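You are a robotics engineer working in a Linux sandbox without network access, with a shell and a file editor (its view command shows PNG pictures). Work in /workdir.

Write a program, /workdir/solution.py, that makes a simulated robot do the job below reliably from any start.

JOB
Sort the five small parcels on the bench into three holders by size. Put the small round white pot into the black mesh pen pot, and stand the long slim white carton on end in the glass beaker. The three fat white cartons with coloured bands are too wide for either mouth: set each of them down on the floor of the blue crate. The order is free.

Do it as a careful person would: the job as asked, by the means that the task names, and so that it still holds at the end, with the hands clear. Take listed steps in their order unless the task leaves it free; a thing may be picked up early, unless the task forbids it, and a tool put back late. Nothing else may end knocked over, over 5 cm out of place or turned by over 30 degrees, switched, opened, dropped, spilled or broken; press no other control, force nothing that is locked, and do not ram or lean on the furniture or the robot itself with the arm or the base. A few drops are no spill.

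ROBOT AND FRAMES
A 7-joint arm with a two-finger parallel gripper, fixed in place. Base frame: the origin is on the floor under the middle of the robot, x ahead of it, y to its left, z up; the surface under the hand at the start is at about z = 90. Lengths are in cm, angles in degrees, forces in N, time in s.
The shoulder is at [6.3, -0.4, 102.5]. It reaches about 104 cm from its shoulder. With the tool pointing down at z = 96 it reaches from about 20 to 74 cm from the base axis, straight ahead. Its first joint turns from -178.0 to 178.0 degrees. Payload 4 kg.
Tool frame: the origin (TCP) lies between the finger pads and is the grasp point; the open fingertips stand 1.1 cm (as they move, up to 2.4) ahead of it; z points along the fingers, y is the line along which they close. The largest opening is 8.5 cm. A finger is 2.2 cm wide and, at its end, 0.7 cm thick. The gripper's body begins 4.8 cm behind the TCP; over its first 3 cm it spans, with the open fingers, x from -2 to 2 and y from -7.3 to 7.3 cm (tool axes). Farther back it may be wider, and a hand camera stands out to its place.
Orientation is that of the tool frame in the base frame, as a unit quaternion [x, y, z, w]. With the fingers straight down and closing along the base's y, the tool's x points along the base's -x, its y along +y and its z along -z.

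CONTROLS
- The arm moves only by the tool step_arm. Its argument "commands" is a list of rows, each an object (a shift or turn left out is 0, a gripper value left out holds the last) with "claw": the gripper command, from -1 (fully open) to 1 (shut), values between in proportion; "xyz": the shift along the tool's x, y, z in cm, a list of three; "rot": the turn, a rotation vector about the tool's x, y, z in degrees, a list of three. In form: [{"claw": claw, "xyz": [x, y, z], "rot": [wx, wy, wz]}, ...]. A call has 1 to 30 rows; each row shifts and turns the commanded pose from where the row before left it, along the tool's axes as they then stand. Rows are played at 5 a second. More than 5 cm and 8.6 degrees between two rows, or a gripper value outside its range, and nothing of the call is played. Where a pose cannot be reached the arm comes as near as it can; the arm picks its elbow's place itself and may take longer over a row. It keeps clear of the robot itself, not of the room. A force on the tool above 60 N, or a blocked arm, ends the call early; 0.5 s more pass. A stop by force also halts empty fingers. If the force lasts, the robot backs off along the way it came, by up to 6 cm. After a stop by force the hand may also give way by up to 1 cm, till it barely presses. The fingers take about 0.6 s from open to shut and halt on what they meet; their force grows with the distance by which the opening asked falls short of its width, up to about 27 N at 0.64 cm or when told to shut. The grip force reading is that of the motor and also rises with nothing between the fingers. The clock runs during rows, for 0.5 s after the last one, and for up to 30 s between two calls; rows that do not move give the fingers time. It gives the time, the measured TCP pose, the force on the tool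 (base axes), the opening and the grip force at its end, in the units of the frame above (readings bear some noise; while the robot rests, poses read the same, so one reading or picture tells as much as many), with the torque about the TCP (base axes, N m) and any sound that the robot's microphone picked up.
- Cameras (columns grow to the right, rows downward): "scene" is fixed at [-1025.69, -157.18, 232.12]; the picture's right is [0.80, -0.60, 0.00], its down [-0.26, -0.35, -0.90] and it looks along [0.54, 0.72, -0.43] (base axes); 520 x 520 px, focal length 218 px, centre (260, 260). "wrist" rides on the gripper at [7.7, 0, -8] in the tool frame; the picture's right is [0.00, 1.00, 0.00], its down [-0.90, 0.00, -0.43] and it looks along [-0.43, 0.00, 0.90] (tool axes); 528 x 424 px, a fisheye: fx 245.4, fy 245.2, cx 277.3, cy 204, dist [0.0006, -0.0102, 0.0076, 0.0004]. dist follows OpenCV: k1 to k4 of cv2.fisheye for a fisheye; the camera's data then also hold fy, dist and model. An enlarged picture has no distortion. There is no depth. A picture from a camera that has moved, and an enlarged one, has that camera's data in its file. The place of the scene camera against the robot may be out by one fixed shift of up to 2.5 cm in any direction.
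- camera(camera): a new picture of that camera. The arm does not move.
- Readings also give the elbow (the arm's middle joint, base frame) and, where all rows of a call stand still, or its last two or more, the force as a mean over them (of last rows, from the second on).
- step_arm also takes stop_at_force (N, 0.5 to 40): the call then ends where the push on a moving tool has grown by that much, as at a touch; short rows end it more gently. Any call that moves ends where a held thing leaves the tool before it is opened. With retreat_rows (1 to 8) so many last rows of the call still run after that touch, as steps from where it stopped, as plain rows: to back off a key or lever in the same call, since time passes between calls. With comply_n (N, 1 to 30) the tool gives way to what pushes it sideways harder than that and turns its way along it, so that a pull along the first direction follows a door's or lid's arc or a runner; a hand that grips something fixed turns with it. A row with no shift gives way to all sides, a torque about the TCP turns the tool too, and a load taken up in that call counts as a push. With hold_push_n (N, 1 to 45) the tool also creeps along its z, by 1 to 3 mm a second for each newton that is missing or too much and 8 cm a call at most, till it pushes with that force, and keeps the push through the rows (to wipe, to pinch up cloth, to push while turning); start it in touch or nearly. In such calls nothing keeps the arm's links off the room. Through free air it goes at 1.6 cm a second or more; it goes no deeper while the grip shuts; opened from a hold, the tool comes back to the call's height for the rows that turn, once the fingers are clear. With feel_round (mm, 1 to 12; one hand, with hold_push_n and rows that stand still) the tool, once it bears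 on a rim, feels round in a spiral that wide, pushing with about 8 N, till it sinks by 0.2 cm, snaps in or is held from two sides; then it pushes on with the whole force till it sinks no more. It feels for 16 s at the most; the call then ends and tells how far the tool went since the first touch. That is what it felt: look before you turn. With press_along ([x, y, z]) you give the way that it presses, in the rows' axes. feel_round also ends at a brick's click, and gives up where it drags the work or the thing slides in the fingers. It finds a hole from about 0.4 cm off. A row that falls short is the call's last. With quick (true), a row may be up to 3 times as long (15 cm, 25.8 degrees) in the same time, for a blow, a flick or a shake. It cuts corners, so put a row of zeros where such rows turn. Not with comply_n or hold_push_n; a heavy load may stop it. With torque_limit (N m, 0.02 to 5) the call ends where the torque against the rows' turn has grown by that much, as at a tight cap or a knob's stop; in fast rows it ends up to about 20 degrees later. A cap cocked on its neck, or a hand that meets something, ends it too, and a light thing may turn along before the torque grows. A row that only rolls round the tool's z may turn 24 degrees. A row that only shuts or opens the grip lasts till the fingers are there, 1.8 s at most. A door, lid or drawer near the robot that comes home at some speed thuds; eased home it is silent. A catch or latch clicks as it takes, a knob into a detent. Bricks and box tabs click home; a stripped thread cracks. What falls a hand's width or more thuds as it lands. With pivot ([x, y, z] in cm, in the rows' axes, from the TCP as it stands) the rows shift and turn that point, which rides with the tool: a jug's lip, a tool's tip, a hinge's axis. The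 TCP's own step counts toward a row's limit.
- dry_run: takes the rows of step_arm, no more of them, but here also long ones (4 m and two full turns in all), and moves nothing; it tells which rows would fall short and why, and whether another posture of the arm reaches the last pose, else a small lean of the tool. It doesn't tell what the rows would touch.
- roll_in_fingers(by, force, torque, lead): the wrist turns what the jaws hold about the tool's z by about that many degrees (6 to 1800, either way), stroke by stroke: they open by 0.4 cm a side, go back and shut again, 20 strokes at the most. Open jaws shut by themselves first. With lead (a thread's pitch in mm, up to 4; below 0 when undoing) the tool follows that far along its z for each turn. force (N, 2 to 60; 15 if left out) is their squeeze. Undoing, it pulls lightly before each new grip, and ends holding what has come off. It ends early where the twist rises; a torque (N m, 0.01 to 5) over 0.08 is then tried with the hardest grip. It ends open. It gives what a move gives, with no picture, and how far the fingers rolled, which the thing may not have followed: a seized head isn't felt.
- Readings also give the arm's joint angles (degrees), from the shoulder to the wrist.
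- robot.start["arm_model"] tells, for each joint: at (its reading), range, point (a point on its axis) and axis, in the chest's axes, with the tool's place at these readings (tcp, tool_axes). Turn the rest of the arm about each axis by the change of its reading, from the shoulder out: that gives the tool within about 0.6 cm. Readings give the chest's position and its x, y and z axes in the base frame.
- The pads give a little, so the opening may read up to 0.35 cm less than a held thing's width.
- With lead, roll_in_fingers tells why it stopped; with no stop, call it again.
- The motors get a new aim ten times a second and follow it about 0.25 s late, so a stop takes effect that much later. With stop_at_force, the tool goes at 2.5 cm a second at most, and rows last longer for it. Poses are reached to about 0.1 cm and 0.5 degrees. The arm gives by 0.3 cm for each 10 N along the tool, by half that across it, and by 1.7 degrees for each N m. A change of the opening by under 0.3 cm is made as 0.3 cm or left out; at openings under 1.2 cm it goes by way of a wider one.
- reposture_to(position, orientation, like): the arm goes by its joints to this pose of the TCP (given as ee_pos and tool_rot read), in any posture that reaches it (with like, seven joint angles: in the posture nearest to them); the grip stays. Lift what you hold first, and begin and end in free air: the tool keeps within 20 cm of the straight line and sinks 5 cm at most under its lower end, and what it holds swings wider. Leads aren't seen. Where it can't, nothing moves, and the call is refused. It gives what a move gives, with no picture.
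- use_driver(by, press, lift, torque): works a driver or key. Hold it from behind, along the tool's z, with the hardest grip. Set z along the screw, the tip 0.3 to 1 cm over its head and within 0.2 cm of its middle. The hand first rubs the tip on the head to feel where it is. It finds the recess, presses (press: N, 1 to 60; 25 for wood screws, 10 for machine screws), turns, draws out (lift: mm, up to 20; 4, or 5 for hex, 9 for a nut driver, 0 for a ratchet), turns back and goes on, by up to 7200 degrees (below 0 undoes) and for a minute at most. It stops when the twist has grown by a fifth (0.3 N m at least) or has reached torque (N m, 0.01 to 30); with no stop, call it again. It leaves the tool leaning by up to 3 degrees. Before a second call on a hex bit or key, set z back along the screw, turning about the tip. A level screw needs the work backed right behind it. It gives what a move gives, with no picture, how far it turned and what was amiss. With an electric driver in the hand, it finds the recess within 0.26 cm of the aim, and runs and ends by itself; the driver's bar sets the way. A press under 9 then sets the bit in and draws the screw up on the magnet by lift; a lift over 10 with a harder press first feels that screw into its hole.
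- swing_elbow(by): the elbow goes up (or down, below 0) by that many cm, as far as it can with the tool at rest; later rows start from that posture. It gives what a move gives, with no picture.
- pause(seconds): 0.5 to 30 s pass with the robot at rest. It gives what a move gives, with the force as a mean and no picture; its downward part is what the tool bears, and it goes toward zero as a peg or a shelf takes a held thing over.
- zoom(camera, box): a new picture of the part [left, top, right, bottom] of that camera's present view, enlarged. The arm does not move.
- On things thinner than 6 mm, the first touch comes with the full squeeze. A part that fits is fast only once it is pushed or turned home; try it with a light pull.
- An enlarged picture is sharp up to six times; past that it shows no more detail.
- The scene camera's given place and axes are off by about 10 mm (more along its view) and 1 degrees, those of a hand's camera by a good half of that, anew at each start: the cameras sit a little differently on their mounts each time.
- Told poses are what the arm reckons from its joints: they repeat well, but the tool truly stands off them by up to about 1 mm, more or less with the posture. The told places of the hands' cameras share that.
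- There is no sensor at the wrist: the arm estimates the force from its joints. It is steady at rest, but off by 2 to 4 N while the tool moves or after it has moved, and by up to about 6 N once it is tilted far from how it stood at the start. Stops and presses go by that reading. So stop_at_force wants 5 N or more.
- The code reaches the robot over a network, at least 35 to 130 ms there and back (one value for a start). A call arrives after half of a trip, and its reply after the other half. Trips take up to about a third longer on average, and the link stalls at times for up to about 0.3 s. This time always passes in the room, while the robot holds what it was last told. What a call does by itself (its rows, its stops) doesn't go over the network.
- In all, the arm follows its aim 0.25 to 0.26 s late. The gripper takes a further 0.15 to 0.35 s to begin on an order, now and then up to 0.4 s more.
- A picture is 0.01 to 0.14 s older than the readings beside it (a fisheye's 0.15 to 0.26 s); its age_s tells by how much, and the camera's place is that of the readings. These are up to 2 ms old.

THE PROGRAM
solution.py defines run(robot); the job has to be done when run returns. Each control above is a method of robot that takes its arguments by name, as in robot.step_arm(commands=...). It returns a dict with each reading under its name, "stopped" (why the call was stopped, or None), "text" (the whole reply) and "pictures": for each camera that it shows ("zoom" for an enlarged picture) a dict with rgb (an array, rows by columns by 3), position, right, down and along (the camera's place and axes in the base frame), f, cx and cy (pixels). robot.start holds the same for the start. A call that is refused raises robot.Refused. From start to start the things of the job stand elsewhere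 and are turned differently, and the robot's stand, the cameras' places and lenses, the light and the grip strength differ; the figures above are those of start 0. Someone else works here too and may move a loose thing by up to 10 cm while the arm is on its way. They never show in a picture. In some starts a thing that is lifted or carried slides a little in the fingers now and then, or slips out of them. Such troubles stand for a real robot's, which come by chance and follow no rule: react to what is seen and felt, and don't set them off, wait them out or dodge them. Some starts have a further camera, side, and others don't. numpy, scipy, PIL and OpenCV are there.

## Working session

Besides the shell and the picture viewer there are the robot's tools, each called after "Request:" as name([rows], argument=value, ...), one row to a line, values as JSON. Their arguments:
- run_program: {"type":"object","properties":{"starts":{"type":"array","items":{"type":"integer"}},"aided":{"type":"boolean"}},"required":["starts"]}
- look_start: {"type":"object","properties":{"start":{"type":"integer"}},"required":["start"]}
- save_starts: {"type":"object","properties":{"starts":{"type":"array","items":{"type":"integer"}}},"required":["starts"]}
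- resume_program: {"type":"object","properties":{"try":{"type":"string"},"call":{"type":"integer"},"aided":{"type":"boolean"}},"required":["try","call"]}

Start 0 reads:
t: 0.0
ee_pos: [36.97, 27.3, 120.06]
tool_rot: [0.0, 1.0, -0.001, 0.0]
force: [0.0, 0.0, 0.0]
torque: [0.0, 0.0, 0.0]
gripper_width: 8.51
finger_force: 0.0
joint angles: [39.1, 15.1, -3.2, 60.4, 0.9, 104.6, 138.0]
elbow: [14.81, 6.51, 143.11]
chest position: [-0.0, -0.01, 102.48]
chest axes: [[1.0, -0.0002, 0.0], [0.0002, 1.0, 0.0], [0.0, 0.0, 1.0]]
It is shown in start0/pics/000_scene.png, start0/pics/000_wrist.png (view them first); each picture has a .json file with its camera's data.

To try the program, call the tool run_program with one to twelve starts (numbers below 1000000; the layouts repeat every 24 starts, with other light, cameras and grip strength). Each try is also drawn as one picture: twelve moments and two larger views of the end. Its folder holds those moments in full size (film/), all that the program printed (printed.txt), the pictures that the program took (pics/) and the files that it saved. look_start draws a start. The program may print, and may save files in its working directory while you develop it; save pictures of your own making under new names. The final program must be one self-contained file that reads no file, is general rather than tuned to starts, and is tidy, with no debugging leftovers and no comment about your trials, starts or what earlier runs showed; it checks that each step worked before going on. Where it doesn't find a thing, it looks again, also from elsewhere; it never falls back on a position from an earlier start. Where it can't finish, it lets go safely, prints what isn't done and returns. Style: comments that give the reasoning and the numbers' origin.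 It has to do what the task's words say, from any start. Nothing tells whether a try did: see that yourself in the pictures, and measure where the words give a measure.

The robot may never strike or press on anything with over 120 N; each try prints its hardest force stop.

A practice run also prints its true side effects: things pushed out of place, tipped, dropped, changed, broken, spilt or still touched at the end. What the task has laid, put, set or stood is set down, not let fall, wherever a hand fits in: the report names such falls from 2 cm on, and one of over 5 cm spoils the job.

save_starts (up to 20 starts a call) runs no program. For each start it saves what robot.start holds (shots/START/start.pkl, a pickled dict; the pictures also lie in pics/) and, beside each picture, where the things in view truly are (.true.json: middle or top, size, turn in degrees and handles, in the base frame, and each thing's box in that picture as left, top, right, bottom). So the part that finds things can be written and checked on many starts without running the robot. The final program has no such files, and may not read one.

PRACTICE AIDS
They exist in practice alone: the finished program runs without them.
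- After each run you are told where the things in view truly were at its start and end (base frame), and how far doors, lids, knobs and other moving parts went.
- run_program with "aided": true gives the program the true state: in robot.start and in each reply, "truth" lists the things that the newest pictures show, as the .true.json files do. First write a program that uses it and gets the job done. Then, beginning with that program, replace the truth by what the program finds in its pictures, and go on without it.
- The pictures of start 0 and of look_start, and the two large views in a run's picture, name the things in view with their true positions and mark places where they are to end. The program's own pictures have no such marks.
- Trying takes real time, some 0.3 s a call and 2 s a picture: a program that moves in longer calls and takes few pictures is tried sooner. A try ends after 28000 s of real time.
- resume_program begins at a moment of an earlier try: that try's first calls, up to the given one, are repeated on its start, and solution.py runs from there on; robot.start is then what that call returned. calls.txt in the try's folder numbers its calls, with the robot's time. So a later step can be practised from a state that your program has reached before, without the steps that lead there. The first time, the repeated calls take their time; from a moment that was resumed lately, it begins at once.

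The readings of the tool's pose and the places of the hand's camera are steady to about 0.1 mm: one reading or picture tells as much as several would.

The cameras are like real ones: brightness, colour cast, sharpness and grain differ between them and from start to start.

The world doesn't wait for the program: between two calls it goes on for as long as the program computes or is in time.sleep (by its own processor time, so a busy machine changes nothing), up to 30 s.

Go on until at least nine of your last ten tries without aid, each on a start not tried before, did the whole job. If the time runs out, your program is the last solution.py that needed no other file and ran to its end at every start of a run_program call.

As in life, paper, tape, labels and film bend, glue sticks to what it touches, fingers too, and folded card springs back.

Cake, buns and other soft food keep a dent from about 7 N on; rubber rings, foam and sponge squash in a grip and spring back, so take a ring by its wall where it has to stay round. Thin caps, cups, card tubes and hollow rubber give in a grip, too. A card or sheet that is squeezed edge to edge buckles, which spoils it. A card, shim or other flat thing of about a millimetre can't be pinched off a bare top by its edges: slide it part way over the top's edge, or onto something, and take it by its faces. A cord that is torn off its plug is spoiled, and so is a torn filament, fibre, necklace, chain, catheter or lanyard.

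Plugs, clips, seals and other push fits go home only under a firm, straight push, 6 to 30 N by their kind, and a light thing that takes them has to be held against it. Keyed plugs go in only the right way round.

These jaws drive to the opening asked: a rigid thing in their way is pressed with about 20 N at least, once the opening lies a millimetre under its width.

```bash
cd /workdir; ls -laR . | head -50; cat start0/pics/*.json; nproc; python3 -c "import cv2, scipy, numpy; print(cv2.__version__, scipy.__version__, numpy.__version__)"; pip list 2>/dev/null
```

```text
.:
total 16
drwxr-xr-x  4 agent agent 4096 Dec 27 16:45 .
drwxr-xr-x 22 root  root  4096 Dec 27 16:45 ..
drwxr-xr-x  2 agent agent 4096 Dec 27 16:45 pics
drwxr-xr-x  3 agent agent 4096 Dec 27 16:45 start0

./pics:
total 8
drwxr-xr-x 2 agent agent 4096 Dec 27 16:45 .
drwxr-xr-x 4 agent agent 4096 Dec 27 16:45 ..

./start0:
total 12
drwxr-xr-x 3 agent agent 4096 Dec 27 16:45 .
drwxr-xr-x 4 agent agent 4096 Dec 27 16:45 ..
drwxr-xr-x 2 agent agent 4096 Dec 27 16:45 pics

./start0/pics:
total 752
drwxr-xr-x 2 agent agent   4096 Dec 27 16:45 .
drwxr-xr-x 3 agent agent   4096 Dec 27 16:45 ..
-rw-r--r-- 1 agent agent    201 Jan  1  1970 000_scene.json
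-rw-r--r-- 1 agent agent 417595 Jan  1  1970 000_scene.png
-rw-r--r-- 1 agent agent    268 Jan  1  1970 000_wrist.json
-rw-r--r-- 1 agent agent 334308 Jan  1  1970 000_wrist.png
{"position": [-1025.69, -157.18, 232.12], "right": [0.8008, -0.5989, 0.0], "down": [-0.2602, -0.3479, -0.9007], "along": [0.5394, 0.7213, -0.4344], "f": 218.2, "cx": 260.0, "cy": 260.0, "age_s": 0.101}{"position": [29.42, 27.25, 128.07], "right": [0.0001, 1.0, -0.0002], "down": [0.9032, -0.0, 0.4292], "along": [0.4292, -0.0002, -0.9032], "f": 245.4, "cx": 277.3, "cy": 204.0, "fy": 245.2, "dist": [0.0006, -0.0102, 0.0076, 0.0004], "model": "fisheye", "age_s": 0.241}2
4.12.0 1.16.1 2.3.5
```

View /workdir/start0/pics/000_scene.png

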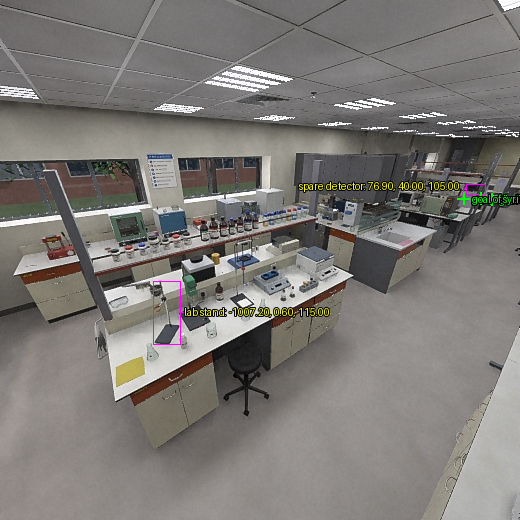

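View /workdir/start0/pics/000_wrist.png

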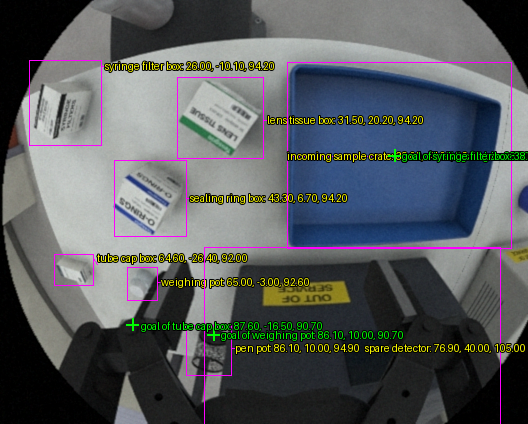

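Request:
save_starts(starts=[0,1,2,3,4,5,6,7,8,9,10,11])

```text
shots/0: start.pkl, pics/000_scene.true.json, pics/000_wrist.true.json
shots/1: start.pkl, pics/000_scene.true.json, pics/000_wrist.true.json
shots/2: start.pkl, pics/000_scene.true.json, pics/000_wrist.true.json
shots/3: start.pkl, pics/000_scene.true.json, pics/000_wrist.true.json
shots/4: start.pkl, pics/000_scene.true.json, pics/000_wrist.true.json
shots/5: start.pkl, pics/000_scene.true.json, pics/000_wrist.true.json
shots/6: start.pkl, pics/000_scene.true.json, pics/000_wrist.true.json
shots/7: start.pkl, pics/000_scene.true.json, pics/000_wrist.true.json
shots/8: start.pkl, pics/000_scene.true.json, pics/000_wrist.true.json, pics/000_side.true.json
shots/9: start.pkl, pics/000_scene.true.json, pics/000_wrist.true.json
shots/10: start.pkl, pics/000_scene.true.json, pics/000_wrist.true.json
shots/11: start.pkl, pics/000_scene.true.json, pics/000_wrist.true.json
```

Request:
look_start(start=1)

```text
t: 0.0
ee_pos: [33.25, -17.63, 120.13]
tool_rot: [0.001, 1.0, 0.0, 0.001]
force: [0.0, 0.0, 0.0]
torque: [0.0, 0.0, 0.0]
gripper_width: 8.51
finger_force: 0.1
joint angles: [-10.2, 1.8, 24.2, 76.3, -0.8, 102.0, -145.8]
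elbow: [7.38, -0.9, 144.49]
chest position: [0.01, -0.03, 102.48]
chest axes: [[1.0, -0.0002, 0.0], [0.0002, 1.0, 0.0], [0.0, 0.0, 1.0]]
pictures: runs/002_start1/pics/000_scene.png, runs/002_start1/pics/000_wrist.png
```

Request:
save_starts(starts=[12,13,14,15,16,17,18,19,20,21,22,23])

```text
shots/12: start.pkl, pics/000_scene.true.json, pics/000_wrist.true.json
shots/13: start.pkl, pics/000_scene.true.json, pics/000_wrist.true.json
shots/14: start.pkl, pics/000_scene.true.json, pics/000_wrist.true.json
shots/15: start.pkl, pics/000_scene.true.json, pics/000_wrist.true.json
shots/16: start.pkl, pics/000_scene.true.json, pics/000_wrist.true.json
shots/17: start.pkl, pics/000_scene.true.json, pics/000_wrist.true.json
shots/18: start.pkl, pics/000_scene.true.json, pics/000_wrist.true.json
shots/19: start.pkl, pics/000_scene.true.json, pics/000_wrist.true.json
shots/20: start.pkl, pics/000_scene.true.json, pics/000_wrist.true.json
shots/21: start.pkl, pics/000_scene.true.json, pics/000_wrist.true.json
shots/22: start.pkl, pics/000_scene.true.json, pics/000_wrist.true.json
shots/23: start.pkl, pics/000_scene.true.json, pics/000_wrist.true.json
```

```bash
cd /workdir; cat shots/0/pics/000_wrist.true.json; echo; cat shots/0/pics/000_scene.true.json; echo; ls shots/8/pics; python3 -c "
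import pickle
d=pickle.load(open('shots/8/start.pkl','rb'))
for k,v in d.items():
    if k=='pictures':
        for c,p in v.items(): print(c,{a:(b.shape if a=='rgb' else b) for a,b in p.items()})
    else: print(k,v)
"
```

```text
{"time_s": 0.0, "things": [{"name": "weighing pot", "centre": [65.0, -3.0, 92.6], "size": [4.8, 4.8, 5.3], "yaw": -158.0, "tilt": 0, "foot_top_z": [90.0, 95.3], "box": [127, 267, 157, 300]}, {"name": "pen pot", "centre": [86.1, 10.0, 94.9], "size": [8.0, 8.0, 9.8], "yaw": 65.0, "tilt": 0, "foot_top_z": [90.0, 99.8], "box": [186, 325, 231, 375]}, {"name": "tube cap box", "centre": [64.6, -26.4, 92.0], "size": [4.0, 10.0, 4.0], "yaw": 175.0, "tilt": 0, "foot_top_z": [90.0, 94.0], "box": [54, 254, 93, 285]}, {"name": "lab stand", "centre": [-1007.2, 0.6, 115.0], "size": [13.0, 21.0, 50.0], "yaw": -41.0, "tilt": 0, "foot_top_z": [90.0, 140.0], "handles": [[-1002.6, 5.9, 132.0]]}, {"name": "sealing ring box", "centre": [43.3, 6.7, 94.2], "size": [8.0, 6.0, 8.5], "yaw": -128.0, "tilt": 0, "foot_top_z": [90.0, 98.5], "box": [114, 160, 186, 236]}, {"name": "incoming sample crate", "top": [38.0, 47.0, 90.5], "size": [22.0, 32.0], "yaw": 0.0}, {"name": "lens tissue box", "centre": [31.5, 20.2, 94.2], "size": [8.0, 6.0, 8.5], "yaw": -127.0, "tilt": 0, "foot_top_z": [90.0, 98.5], "box": [177, 77, 263, 158]}, {"name": "syringe filter box", "centre": [26.0, -10.1, 94.2], "size": [8.0, 6.0, 8.5], "yaw": 150.0, "tilt": 0, "foot_top_z": [90.0, 98.5], "box": [29, 60, 101, 145]}, {"name": "incoming sample crate", "centre": [38.0, 47.0, 93.5], "size": [36.0, 26.0, 7.0], "yaw": -90.0, "tilt": 0, "foot_top_z": [90.0, 97.0], "box": [287, 62, 511, 248]}, {"name": "spare detector", "centre": [76.9, 40.0, 105.0], "size": [40.0, 36.3, 30.0], "yaw": -90.0, "tilt": 0, "foot_top_z":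 [90.0, 120.0], "box": [204, 247, 500, 449]}]}
{"time_s": 0.0, "things": [{"name": "weighing pot", "centre": [65.0, -3.0, 92.6], "size": [4.8, 4.8, 5.3], "yaw": -158.0, "tilt": 0, "foot_top_z": [90.0, 95.3]}, {"name": "pen pot", "centre": [86.1, 10.0, 94.9], "size": [8.0, 8.0, 9.8], "yaw": 65.0, "tilt": 0, "foot_top_z": [90.0, 99.8]}, {"name": "tube cap box", "centre": [64.6, -26.4, 92.0], "size": [4.0, 10.0, 4.0], "yaw": 175.0, "tilt": 0, "foot_top_z": [90.0, 94.0]}, {"name": "lab stand", "centre": [-1007.2, 0.6, 115.0], "size": [13.0, 21.0, 50.0], "yaw": -41.0, "tilt": 0, "foot_top_z": [90.0, 140.0], "handles": [[-1002.6, 5.9, 132.0]], "box": [153, 281, 180, 344]}, {"name": "sealing ring box", "centre": [43.3, 6.7, 94.2], "size": [8.0, 6.0, 8.5], "yaw": -128.0, "tilt": 0, "foot_top_z": [90.0, 98.5]}, {"name": "incoming sample crate", "top": [38.0, 47.0, 90.5], "size": [22.0, 32.0], "yaw": 0.0}, {"name": "lens tissue box", "centre": [31.5, 20.2, 94.2], "size": [8.0, 6.0, 8.5], "yaw": -127.0, "tilt": 0, "foot_top_z": [90.0, 98.5]}, {"name": "syringe filter box", "centre": [26.0, -10.1, 94.2], "size": [8.0, 6.0, 8.5], "yaw": 150.0, "tilt": 0, "foot_top_z": [90.0, 98.5]}, {"name": "incoming sample crate", "centre": [38.0, 47.0, 93.5], "size": [36.0, 26.0, 7.0], "yaw": -90.0, "tilt": 0, "foot_top_z": [90.0, 97.0]}, {"name": "spare detector", "centre": [76.9, 40.0, 105.0], "size": [40.0, 36.3, 30.0], "yaw": -90.0, "tilt": 0, "foot_top_z": [90.0, 120.0], "box": [466, 184, 485, 194]}]}
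000_scene.json
000_scene.png
000_scene.true.json
000_side.json
000_side.png
000_side.true.json
000_wrist.json
000_wrist.png
000_wrist.true.json
stopped None
text t: 0.0
ee_pos: [35.26, 29.54, 120.14]
tool_rot: [0.0, 1.0, 0.001, 0.001]
force: [0.0, 0.0, 0.0]
torque: [0.0, 0.0, 0.0]
gripper_width: 8.53
finger_force: 0.0
joint angles: [46.7, 15.2, 2.5, 60.0, -0.7, 104.7, 135.5]
elbow: [13.98, 7.69, 143.11]
chest position: [-0.01, -0.0, 102.48]
chest axes: [[1.0, -0.0002, 0.0], [0.0002, 1.0, 0.0], [0.0, 0.0, 1.0]]
t 0.0
ee_pos [35.26, 29.54, 120.14]
tool_rot [0.0, 1.0, 0.001, 0.001]
force [0.0, 0.0, 0.0]
torque [0.0, 0.0, 0.0]
gripper_width 8.53
finger_force 0.0
joint angles [46.7, 15.2, 2.5, 60.0, -0.7, 104.7, 135.5]
elbow [13.98, 7.69, 143.11]
chest position [-0.01, -0.0, 102.48]
chest axes [[1.0, -0.0002, 0.0], [0.0002, 1.0, 0.0], [0.0, 0.0, 1.0]]
scene {'position': array([-1138.29,  -123.95,   217.55]), 'right': array([ 0.4867, -0.8735,  0.    ]), 'down': array([-0.2636, -0.1469, -0.9534]), 'along': array([ 0.8328,  0.4641, -0.3018]), 'f': 453.0, 'cx': 260.0, 'cy': 260.0, 'age_s': 0.104, 'rgb': (520, 520, 3)}
wrist {'position': array([ 27.62,  29.38, 128.13]), 'right': array([0.0012, 1.    , 0.0013]), 'down': array([ 0.9017, -0.0016,  0.4325]), 'along': array([ 4.325e-01,  6.000e-04, -9.017e-01]), 'f': 245.4, 'cx': 277.3, 'cy': 204.0, 'fy': 245.2, 'dist': array([ 0.0006, -0.0102,  0.0076,  0.0004]), 'model': 'fisheye', 'age_s': 0.225, 'rgb': (424, 528, 3)}
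side {'position': array([-1066.31,  -108.4 ,   206.15]), 'right': array([ 0.7011, -0.7131,  0.    ]), 'down': array([-0.2734, -0.2689, -0.9235]), 'along': array([ 0.6586,  0.6475, -0.3835]), 'f': 323.5, 'cx': 361.1, 'cy': 223.2, 'fy': 323.8, 'dist': array([-0.1033,  0.0241, -0.0004,  0.0019,  0.    ]), 'model': 'radial', 'age_s': 0.094, 'rgb': (456, 728, 3)}
arm_model {'at': [46.69, 15.25, 2.49, 59.95, -0.7, 104.67, 135.5], 'range': [[-175.0, 175.0], [-126.0, 126.0], [-175.0, 175.0], [2.0, 145.0], [-175.0, 175.0], [-117.0, 117.0], [-175.0, 175.0]], 'point': [[6.0, 0.0, -12.84], [6.39, -0.37, 0.0], [10.65, 3.22, 20.3], [14.0, 7.7, 40.59], [27.94, 22.27, 45.91], [35.23, 29.46, 48.62], [35.24, 29.51, 31.87]], 'axis': [[0.0, 0.0, 1.0], [-0.7277, 0.6859, 0.0], [-0.1804, -0.1914, -0.9648], [-0.6983, 0.7157, -0.0114], [-0.69, -0.6772, -0.2557], [-0.7006, 0.7136, 0.0004], [-0.0014, -0.002, 1.0]], 'slides': [False, False, False, False, False, False, False], 'tcp': [35.26, 29.53, 17.67], 'tool_axes': [[-1.0, 0.0005, -0.0014], [0.0005, 1.0, 0.002], [0.0014, 0.002, -1.0]]}
```

View /workdir/runs/002_start1/pics/000_wrist.png

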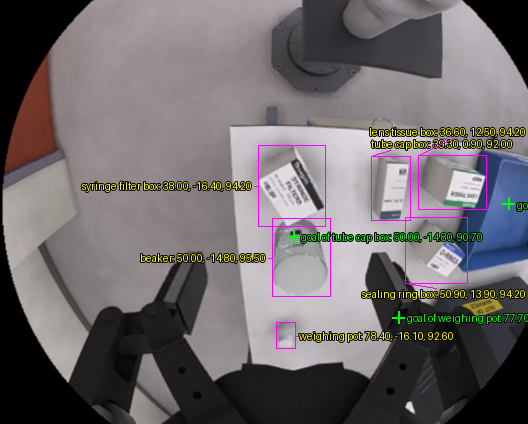

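```bash
cd /workdir; python3 -c "
import json,pickle,glob
import numpy as np
from PIL import Image
for s in range(24):
    th={}
    for f in glob.glob(f'shots/{s}/pics/*.true.json'):
        for t in json.load(open(f))['things']:
            if 'centre' in t: th[t['name']]=t
    d=pickle.load(open(f'shots/{s}/start.pkl','rb'))
    print(s,d['ee_pos'],d['joint angles'],list(d['pictures']), d['chest position'])
    for n,t in sorted(th.items()):
        if abs(t['centre'][0])<300: print('    ',n,t['centre'],t['size'],t['yaw'],t['tilt'])
for k in range(4):
    ims=[pickle.load(open(f'shots/{s}/start.pkl','rb'))['pictures']['wrist']['rgb'] for s in range(6*k,6*k+6)]
    print([i.shape for i in ims])
    Image.fromarray(np.vstack([np.hstack(ims[:3]),np.hstack(ims[3:])])).save(f'pics/m{k}.png')
"
```

```text
0 [36.97, 27.3, 120.06] [39.1, 15.1, -3.2, 60.4, 0.9, 104.6, 138.0] ['scene', 'wrist'] [-0.0, -0.01, 102.48]
     incoming sample crate [38.0, 47.0, 93.5] [36.0, 26.0, 7.0] -90.0 0
     lens tissue box [31.5, 20.2, 94.2] [8.0, 6.0, 8.5] -127.0 0
     pen pot [86.1, 10.0, 94.9] [8.0, 8.0, 9.8] 65.0 0
     sealing ring box [43.3, 6.7, 94.2] [8.0, 6.0, 8.5] -128.0 0
     spare detector [76.9, 40.0, 105.0] [40.0, 36.3, 30.0] -90.0 0
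     syringe filter box [26.0, -10.1, 94.2] [8.0, 6.0, 8.5] 150.0 0
     tube cap box [64.6, -26.4, 92.0] [4.0, 10.0, 4.0] 175.0 0
     weighing pot [65.0, -3.0, 92.6] [4.8, 4.8, 5.3] -158.0 0
1 [33.25, -17.63, 120.13] [-10.2, 1.8, 24.2, 76.3, -0.8, 102.0, -145.8] ['scene', 'wrist'] [0.01, -0.03, 102.48]
     beaker [50.0, -14.8, 95.5] [8.2, 8.2, 11.0] -58.0 0
     lens tissue box [36.6, 12.5, 94.2] [8.0, 6.0, 8.5] -93.0 0
     pen pot [77.7, 15.3, 94.9] [8.0, 8.0, 9.8] -132.0 0
     sealing ring box [50.9, 13.9, 94.2] [8.0, 6.0, 8.5] 62.0 0
     syringe filter box [38.0, -16.4, 94.2] [8.0, 6.0, 8.5] 31.0 0
     tube cap box [39.3, 0.9, 92.0] [4.0, 10.0, 4.0] -87.0 0
     weighing pot [78.4, -16.1, 92.6] [4.8, 4.8, 5.3] 179.0 0
2 [25.05, 28.09, 120.09] [56.0, 4.3, 0.4, 73.5, 0.0, 102.1, 124.4] ['scene', 'wrist'] [0.0, -0.0, 102.47]
     beaker [71.7, 8.5, 95.5] [8.2, 8.2, 11.0] 20.0 0
     lens tissue box [47.8, 21.2, 94.2] [8.0, 6.0, 8.5] -158.0 0
     pen pot [67.3, 23.2, 94.9] [8.0, 8.0, 9.8] -101.0 0
     sealing ring box [39.8, 33.1, 94.2] [8.0, 6.0, 8.5] -138.0 0
     syringe filter box [39.0, 8.5, 94.2] [8.0, 6.0, 8.5] 6.0 0
     tube cap box [36.6, -14.9, 92.0] [4.0, 10.0, 4.0] -38.0 0
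     weighing pot [52.0, -5.7, 92.6] [4.8, 4.8, 5.3] -171.0 0
3 [36.63, 27.83, 120.1] [41.1, 15.1, -1.5, 60.2, 0.4, 104.6, 137.5] ['scene', 'wrist'] [-0.0, 0.0, 102.48]
     beaker [63.2, 7.8, 95.5] [8.2, 8.2, 11.0] 30.0 0
     incoming sample crate [40.4, 45.0, 93.5] [36.0, 26.0, 7.0] -90.0 0
     lens tissue box [33.5, 16.0, 94.2] [8.0, 6.0, 8.5] 72.0 0
     pen pot [61.6, 26.9, 94.9] [8.0, 8.0, 9.8] 27.0 0
     sealing ring box [44.3, 20.9, 94.2] [8.0, 6.0, 8.5] -65.0 0
     syringe filter box [46.9, -1.0, 94.2] [8.0, 6.0, 8.5] 25.0 0
     tube cap box [34.8, -15.6, 92.0] [4.0, 10.0, 4.0] -65.0 0
     weighing pot [49.1, 9.3, 92.6] [4.8, 4.8, 5.3] -84.0 0
4 [26.55, 26.68, 122.75] [52.9, 5.0, 0.9, 67.8, -0.1, 107.3, 128.0] ['scene', 'wrist'] [-0.02, -0.01, 102.49]
     beaker [81.7, -7.6, 95.5] [8.2, 8.2, 11.0] -106.0 0
     incoming sample crate [38.0, 38.7, 93.5] [36.0, 26.0, 7.0] -90.0 0
     lens tissue box [24.0, 8.7, 94.2] [8.0, 6.0, 8.5] 118.0 0
     pen pot [85.1, 5.2, 94.9] [8.0, 8.0, 9.8] 53.0 0
     sealing ring box [54.1, 9.4, 94.2] [8.0, 6.0, 8.5] 122.0 0
     syringe filter box [43.0, -6.8, 94.2] [8.0, 6.0, 8.5] 51.0 0
     tube cap box [25.0, -23.8, 92.0] [4.0, 10.0, 4.0] -16.0 0
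     weighing pot [65.0, -8.2, 92.6] [4.8, 4.8, 5.3] -178.0 0
5 [23.18, 29.62, 120.07] [60.5, 4.8, 1.0, 73.0, -0.1, 102.2, 120.5] ['scene', 'wrist'] [0.02, 0.01, 102.48]
     beaker [70.9, 3.3, 95.5] [8.2, 8.2, 11.0] -37.0 0
     incoming sample crate [43.0, 51.7, 93.5] [36.0, 26.0, 7.0] -90.0 0
     lens tissue box [32.6, 19.2, 94.2] [8.0, 6.0, 8.5] -152.0 0
     pen pot [85.7, 2.4, 94.9] [8.0, 8.0, 9.8] -157.0 0
     sealing ring box [47.7, 26.3, 94.2] [8.0, 6.0, 8.5] -124.0 0
     syringe filter box [34.4, -1.7, 94.2] [8.0, 6.0, 8.5] 47.0 0
     tube cap box [55.4, -8.0, 92.0] [4.0, 10.0, 4.0] -65.0 0
     weighing pot [54.9, 5.8, 92.6] [4.8, 4.8, 5.3] 46.0 0
6 [36.44, 9.25, 120.11] [14.1, 1.5, -2.7, 76.5, 0.0, 101.9, 163.1] ['scene', 'wrist'] [0.0, 0.01, 102.47]
     beaker [69.2, -5.6, 95.5] [8.2, 8.2, 11.0] 12.0 0
     lens tissue box [32.2, 22.7, 94.2] [8.0, 6.0, 8.5] -89.0 0
     pen pot [59.1, 21.7, 94.9] [8.0, 8.0, 9.8] -127.0 0
     sealing ring box [61.1, 38.0, 94.2] [8.0, 6.0, 8.5] -57.0 0
     syringe filter box [43.8, 22.7, 94.2] [8.0, 6.0, 8.5] -87.0 0
     tube cap box [36.0, -3.8, 92.0] [4.0, 10.0, 4.0] 62.0 0
     weighing pot [49.1, 38.8, 92.6] [4.8, 4.8, 5.3] 3.0 0
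7 [37.41, -4.42, 124.1] [30.3, 2.2, 41.6, 68.7, -1.7, 109.6, -169.3] ['scene', 'wrist'] [-0.0, 0.0, 102.47]
     beaker [87.1, -17.6, 95.5] [8.2, 8.2, 11.0] -23.0 0
     lens tissue box [29.6, 9.8, 94.2] [8.0, 6.0, 8.5] 124.0 0
     pen pot [68.3, 9.5, 94.9] [8.0, 8.0, 9.8] -49.0 0
     sealing ring box [41.6, 7.4, 94.2] [8.0, 6.0, 8.5] -97.0 0
     syringe filter box [28.7, -10.6, 94.2] [8.0, 6.0, 8.5] 124.0 0
     tube cap box [63.8, -8.9, 92.0] [4.0, 10.0, 4.0] -33.0 0
     weighing pot [44.5, -3.3, 92.6] [4.8, 4.8, 5.3] 43.0 0
8 [35.26, 29.54, 120.14] [46.7, 15.2, 2.5, 60.0, -0.7, 104.7, 135.5] ['scene', 'wrist', 'side'] [-0.01, -0.0, 102.48]
     beaker [64.3, -10.3, 95.5] [8.2, 8.2, 11.0] 105.0 0
     incoming sample crate [43.0, 34.2, 93.5] [36.0, 26.0, 7.0] -90.0 0
     lens tissue box [28.4, 9.0, 94.2] [8.0, 6.0, 8.5] -22.0 0
     sealing ring box [51.8, 9.4, 94.2] [8.0, 6.0, 8.5] -52.0 0
     syringe filter box [35.1, -17.2, 94.2] [8.0, 6.0, 8.5] 106.0 0
     tube cap box [45.8, -20.7, 92.0] [4.0, 10.0, 4.0] -135.0 0
     weighing pot [51.0, -7.6, 92.6] [4.8, 4.8, 5.3] -165.0 0
9 [36.64, -8.48, 120.09] [0.8, 1.0, 17.0, 77.1, -0.3, 101.9, -163.8] ['scene', 'wrist'] [0.0, 0.02, 102.49]
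     beaker [89.0, 7.0, 95.5] [8.2, 8.2, 11.0] 82.0 0
     lens tissue box [29.2, 17.7, 94.2] [8.0, 6.0, 8.5] 137.0 0
     pen pot [60.4, -5.6, 94.9] [8.0, 8.0, 9.8] 124.0 0
     sealing ring box [59.1, 20.2, 94.2] [8.0, 6.0, 8.5] 105.0 0
     syringe filter box [46.6, 12.6, 94.2] [8.0, 6.0, 8.5] -98.0 0
     tube cap box [48.2, -12.6, 92.0] [4.0, 10.0, 4.0] 178.0 0
     weighing pot [58.4, 8.2, 92.6] [4.8, 4.8, 5.3] -117.0 0
10 [43.26, 15.62, 120.1] [1.8, 16.1, -31.7, 61.4, 8.7, 104.7, 149.7] ['scene', 'wrist'] [0.0, 0.01, 102.47]
     beaker [76.9, -17.8, 95.5] [8.2, 8.2, 11.0] -53.0 0
     incoming sample crate [43.0, 36.4, 93.5] [36.0, 26.0, 7.0] -90.0 0
     lens tissue box [39.1, 11.7, 94.2] [8.0, 6.0, 8.5] -13.0 0
     pen pot [82.7, 16.3, 94.9] [8.0, 8.0, 9.8] 88.0 0
     sealing ring box [49.5, 11.0, 94.2] [8.0, 6.0, 8.5] 103.0 0
     syringe filter box [42.3, -2.4, 94.2] [8.0, 6.0, 8.5] 2.0 0
     tube cap box [61.2, -18.8, 92.0] [4.0, 10.0, 4.0] 22.0 0
     weighing pot [61.0, -8.9, 92.6] [4.8, 4.8, 5.3] -63.0 0
11 [35.2, 29.6, 120.11] [46.8, 15.3, 2.4, 60.0, -0.7, 104.7, 135.4] ['scene', 'wrist'] [0.0, -0.01, 102.47]
     beaker [76.2, 3.1, 95.5] [8.2, 8.2, 11.0] -166.0 0
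     incoming sample crate [53.0, 38.7, 93.5] [36.0, 26.0, 7.0] -90.0 0
     lens tissue box [43.0, 14.3, 94.2] [8.0, 6.0, 8.5] -86.0 0
     pen pot [90.2, -3.2, 94.9] [8.0, 8.0, 9.8] 56.0 0
     sealing ring box [62.0, 10.7, 94.2] [8.0, 6.0, 8.5] -90.0 0
     syringe filter box [41.5, -8.6, 94.2] [8.0, 6.0, 8.5] -35.0 0
     tube cap box [57.3, -9.7, 92.0] [4.0, 10.0, 4.0] 130.0 0
     weighing pot [51.6, 9.5, 92.6] [4.8, 4.8, 5.3] 1.0 0
12 [33.84, 31.09, 120.07] [48.6, 15.6, 0.9, 59.6, -0.2, 104.7, 132.1] ['scene', 'wrist'] [-0.0, -0.02, 102.47]
     beaker [74.4, -11.7, 95.5] [8.2, 8.2, 11.0] 42.0 0
     incoming sample crate [52.0, 45.0, 93.5] [36.0, 26.0, 7.0] -90.0 0
     lens tissue box [34.3, 18.3, 94.2] [8.0, 6.0, 8.5] 9.0 0
     pen pot [88.0, 1.6, 94.9] [8.0, 8.0, 9.8] -154.0 0
     sealing ring box [58.8, 20.6, 94.2] [8.0, 6.0, 8.5] -28.0 0
     syringe filter box [35.7, -3.8, 94.2] [8.0, 6.0, 8.5] -28.0 0
     tube cap box [68.9, 4.7, 92.0] [4.0, 10.0, 4.0] -179.0 0
     weighing pot [76.4, -0.3, 92.6] [4.8, 4.8, 5.3] -17.0 0
13 [36.13, -10.64, 123.77] [3.7, 2.5, 25.4, 68.7, -1.1, 108.9, -158.5] ['scene', 'wrist'] [0.0, 0.0, 102.48]
     beaker [60.6, -6.3, 95.5] [8.2, 8.2, 11.0] -16.0 0
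     lens tissue box [39.0, 11.5, 94.2] [8.0, 6.0, 8.5] -49.0 0
     pen pot [85.9, -2.0, 94.9] [8.0, 8.0, 9.8] 85.0 0
     sealing ring box [53.6, 16.9, 94.2] [8.0, 6.0, 8.5] 178.0 0
     syringe filter box [45.1, -8.0, 94.2] [8.0, 6.0, 8.5] -100.0 0
     tube cap box [55.3, 5.5, 92.0] [4.0, 10.0, 4.0] 180.0 0
     weighing pot [70.4, 8.1, 92.6] [4.8, 4.8, 5.3] 41.0 0
14 [33.75, -16.6, 120.09] [-2.0, 1.6, 30.7, 76.6, -0.9, 102.1, -147.5] ['scene', 'wrist'] [-0.01, 0.02, 102.49]
     beaker [85.7, -13.6, 95.5] [8.2, 8.2, 11.0] -103.0 0
     lens tissue box [37.9, 21.2, 94.2] [8.0, 6.0, 8.5] 161.0 0
     pen pot [84.1, 7.3, 94.9] [8.0, 8.0, 9.8] -2.0 0
     sealing ring box [49.4, 24.3, 94.2] [8.0, 6.0, 8.5] 159.0 0
     syringe filter box [34.3, -14.3, 94.2] [8.0, 6.0, 8.5] -63.0 0
     tube cap box [58.3, -0.2, 92.0] [4.0, 10.0, 4.0] 17.0 0
     weighing pot [65.9, 4.8, 92.6] [4.8, 4.8, 5.3] -86.0 0
15 [36.8, -7.88, 120.1] [2.0, 1.0, 17.0, 77.1, -0.3, 101.9, -164.9] ['scene', 'wrist'] [0.01, 0.03, 102.48]
     beaker [46.7, -9.8, 95.5] [8.2, 8.2, 11.0] 168.0 0
     lens tissue box [39.6, 23.2, 94.2] [8.0, 6.0, 8.5] -141.0 0
     pen pot [65.6, 23.6, 94.9] [8.0, 8.0, 9.8] -166.0 0
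     sealing ring box [53.9, 20.1, 94.2] [8.0, 6.0, 8.5] -39.0 0
     syringe filter box [47.1, 7.8, 94.2] [8.0, 6.0, 8.5] -10.0 0
     tube cap box [43.4, -0.6, 92.0] [4.0, 10.0, 4.0] -92.0 0
     weighing pot [57.3, -7.3, 92.6] [4.8, 4.8, 5.3] 88.0 0
16 [36.38, -9.59, 120.11] [0.9, 1.0, 19.4, 77.1, -0.4, 101.9, -161.7] ['scene', 'wrist'] [-0.0, 0.01, 102.48]
     beaker [78.3, -9.2, 95.5] [8.2, 8.2, 11.0] 13.0 0
     lens tissue box [41.4, 20.3, 94.2] [8.0, 6.0, 8.5] 151.0 0
     pen pot [87.6, 17.5, 94.9] [8.0, 8.0, 9.8] 52.0 0
     sealing ring box [62.0, 22.9, 94.2] [8.0, 6.0, 8.5] 4.0 0
     syringe filter box [54.6, 10.6, 94.2] [8.0, 6.0, 8.5] -157.0 0
     tube cap box [53.7, -0.1, 92.0] [4.0, 10.0, 4.0] -45.0 0
     weighing pot [58.7, -10.4, 92.6] [4.8, 4.8, 5.3] 58.0 0
17 [42.48, 17.55, 120.09] [7.7, 15.6, -27.0, 61.3, 7.2, 104.5, 148.0] ['scene', 'wrist'] [0.01, -0.0, 102.49]
     beaker [82.7, -19.0, 95.5] [8.2, 8.2, 11.0] 94.0 0
     incoming sample crate [38.8, 40.0, 93.5] [36.0, 26.0, 7.0] -90.0 0
     lens tissue box [33.4, 11.3, 94.2] [8.0, 6.0, 8.5] 117.0 0
     pen pot [70.0, 5.9, 94.9] [8.0, 8.0, 9.8] -23.0 0
     sealing ring box [55.7, 12.3, 94.2] [8.0, 6.0, 8.5] -73.0 0
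     syringe filter box [33.5, -2.4, 94.2] [8.0, 6.0, 8.5] -166.0 0
     tube cap box [64.2, -5.6, 92.0] [4.0, 10.0, 4.0] 71.0 0
     weighing pot [49.6, -1.7, 92.6] [4.8, 4.8, 5.3] -180.0 0
18 [32.87, 32.15, 120.13] [49.9, 15.9, 0.0, 59.2, -0.1, 104.9, 130.1] ['scene', 'wrist'] [0.0, 0.01, 102.49]
     beaker [74.6, -9.0, 95.5] [8.2, 8.2, 11.0] 109.0 0
     incoming sample crate [51.9, 40.0, 93.5] [36.0, 26.0, 7.0] -90.0 0
     lens tissue box [39.4, 12.8, 94.2] [8.0, 6.0, 8.5] 41.0 0
     pen pot [82.5, 14.6, 94.9] [8.0, 8.0, 9.8] 136.0 0
     sealing ring box [53.7, 10.4, 94.2] [8.0, 6.0, 8.5] 128.0 0
     syringe filter box [44.5, -2.9, 94.2] [8.0, 6.0, 8.5] -72.0 0
     tube cap box [53.2, -21.5, 92.0] [4.0, 10.0, 4.0] 47.0 0
     weighing pot [63.2, 1.4, 92.6] [4.8, 4.8, 5.3] -155.0 0
19 [36.61, 8.46, 120.1] [113.6, -11.9, 82.0, 78.3, 12.1, 103.2, 150.9] ['scene', 'wrist'] [0.01, -0.03, 102.47]
     beaker [84.9, 2.6, 95.5] [8.2, 8.2, 11.0] -59.0 0
     lens tissue box [40.7, 11.5, 94.2] [8.0, 6.0, 8.5] 2.0 0
     pen pot [65.6, 1.2, 94.9] [8.0, 8.0, 9.8] -6.0 0
     sealing ring box [53.7, 17.2, 94.2] [8.0, 6.0, 8.5] -97.0 0
     syringe filter box [44.4, 21.7, 94.2] [8.0, 6.0, 8.5] 100.0 0
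     tube cap box [41.4, -8.3, 92.0] [4.0, 10.0, 4.0] 156.0 0
     weighing pot [41.1, 2.9, 92.6] [4.8, 4.8, 5.3] 13.0 0
20 [33.11, 17.92, 120.1] [34.2, 2.3, 1.0, 75.7, -0.1, 101.9, 146.8] ['scene', 'wrist'] [0.02, 0.01, 102.48]
     beaker [83.3, -12.7, 95.5] [8.2, 8.2, 11.0] 2.0 0
     incoming sample crate [48.0, 41.7, 93.5] [36.0, 26.0, 7.0] -90.0 0
     lens tissue box [33.7, 14.7, 94.2] [8.0, 6.0, 8.5] 89.0 0
     pen pot [69.8, 11.8, 94.9] [8.0, 8.0, 9.8] 66.0 0
     sealing ring box [47.1, 17.1, 94.2] [8.0, 6.0, 8.5] -99.0 0
     syringe filter box [49.8, 3.6, 94.2] [8.0, 6.0, 8.5] -89.0 0
     tube cap box [64.8, -16.2, 92.0] [4.0, 10.0, 4.0] 15.0 0
     weighing pot [60.3, 0.3, 92.6] [4.8, 4.8, 5.3] 115.0 0
21 [37.53, 2.92, 122.44] [113.6, -20.6, 75.9, 73.2, 21.4, 110.6, 149.2] ['scene', 'wrist'] [-0.01, -0.0, 102.49]
     beaker [83.4, -3.2, 95.5] [8.2, 8.2, 11.0] -48.0 0
     lens tissue box [32.1, 11.4, 94.2] [8.0, 6.0, 8.5] -103.0 0
     pen pot [83.5, 10.7, 94.9] [8.0, 8.0, 9.8] -129.0 0
     sealing ring box [49.9, 15.0, 94.2] [8.0, 6.0, 8.5] -120.0 0
     syringe filter box [45.3, -12.6, 94.2] [8.0, 6.0, 8.5] 100.0 0
     tube cap box [39.8, 0.3, 92.0] [4.0, 10.0, 4.0] 128.0 0
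     weighing pot [55.3, -5.4, 92.6] [4.8, 4.8, 5.3] -27.0 0
22 [37.11, -6.33, 120.12] [9.0, 0.7, 21.3, 77.4, -0.2, 101.8, -167.8] ['scene', 'wrist'] [-0.01, -0.0, 102.48]
     beaker [61.5, -17.4, 95.5] [8.2, 8.2, 11.0] 74.0 0
     lens tissue box [33.1, 19.3, 94.2] [8.0, 6.0, 8.5] -3.0 0
     pen pot [87.5, 6.0, 94.9] [8.0, 8.0, 9.8] -117.0 0
     sealing ring box [52.7, 26.2, 94.2] [8.0, 6.0, 8.5] -177.0 0
     syringe filter box [37.2, 9.5, 94.2] [8.0, 6.0, 8.5] 113.0 0
     tube cap box [45.5, -14.3, 92.0] [4.0, 10.0, 4.0] -5.0 0
     weighing pot [60.4, 15.9, 92.6] [4.8, 4.8, 5.3] 169.0 0
23 [35.66, 11.88, 120.09] [16.0, 1.8, -5.8, 76.3, 0.2, 101.9, 158.1] ['scene', 'wrist'] [0.0, 0.0, 102.47]
     beaker [85.2, -10.4, 95.5] [8.2, 8.2, 11.0] -109.0 0
     lens tissue box [44.5, 27.4, 94.2] [8.0, 6.0, 8.5] -151.0 0
     pen pot [73.7, 21.0, 94.9] [8.0, 8.0, 9.8] 150.0 0
     sealing ring box [55.1, 27.7, 94.2] [8.0, 6.0, 8.5] -113.0 0
     syringe filter box [38.5, 15.7, 94.2] [8.0, 6.0, 8.5] 133.0 0
     tube cap box [58.2, -7.3, 92.0] [4.0, 10.0, 4.0] -152.0 0
     weighing pot [90.5, 16.1, 92.6] [4.8, 4.8, 5.3] -134.0 0
[(424, 528, 3), (424, 528, 3), (424, 528, 3), (424, 528, 3), (424, 528, 3), (424, 528, 3)]
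[(424, 528, 3), (424, 528, 3), (424, 528, 3), (424, 528, 3), (424, 528, 3), (424, 528, 3)]
[(424, 528, 3), (424, 528, 3), (424, 528, 3), (424, 528, 3), (424, 528, 3), (424, 528, 3)]
[(424, 528, 3), (424, 528, 3), (424, 528, 3), (424, 528, 3), (424, 528, 3), (424, 528, 3)]
```

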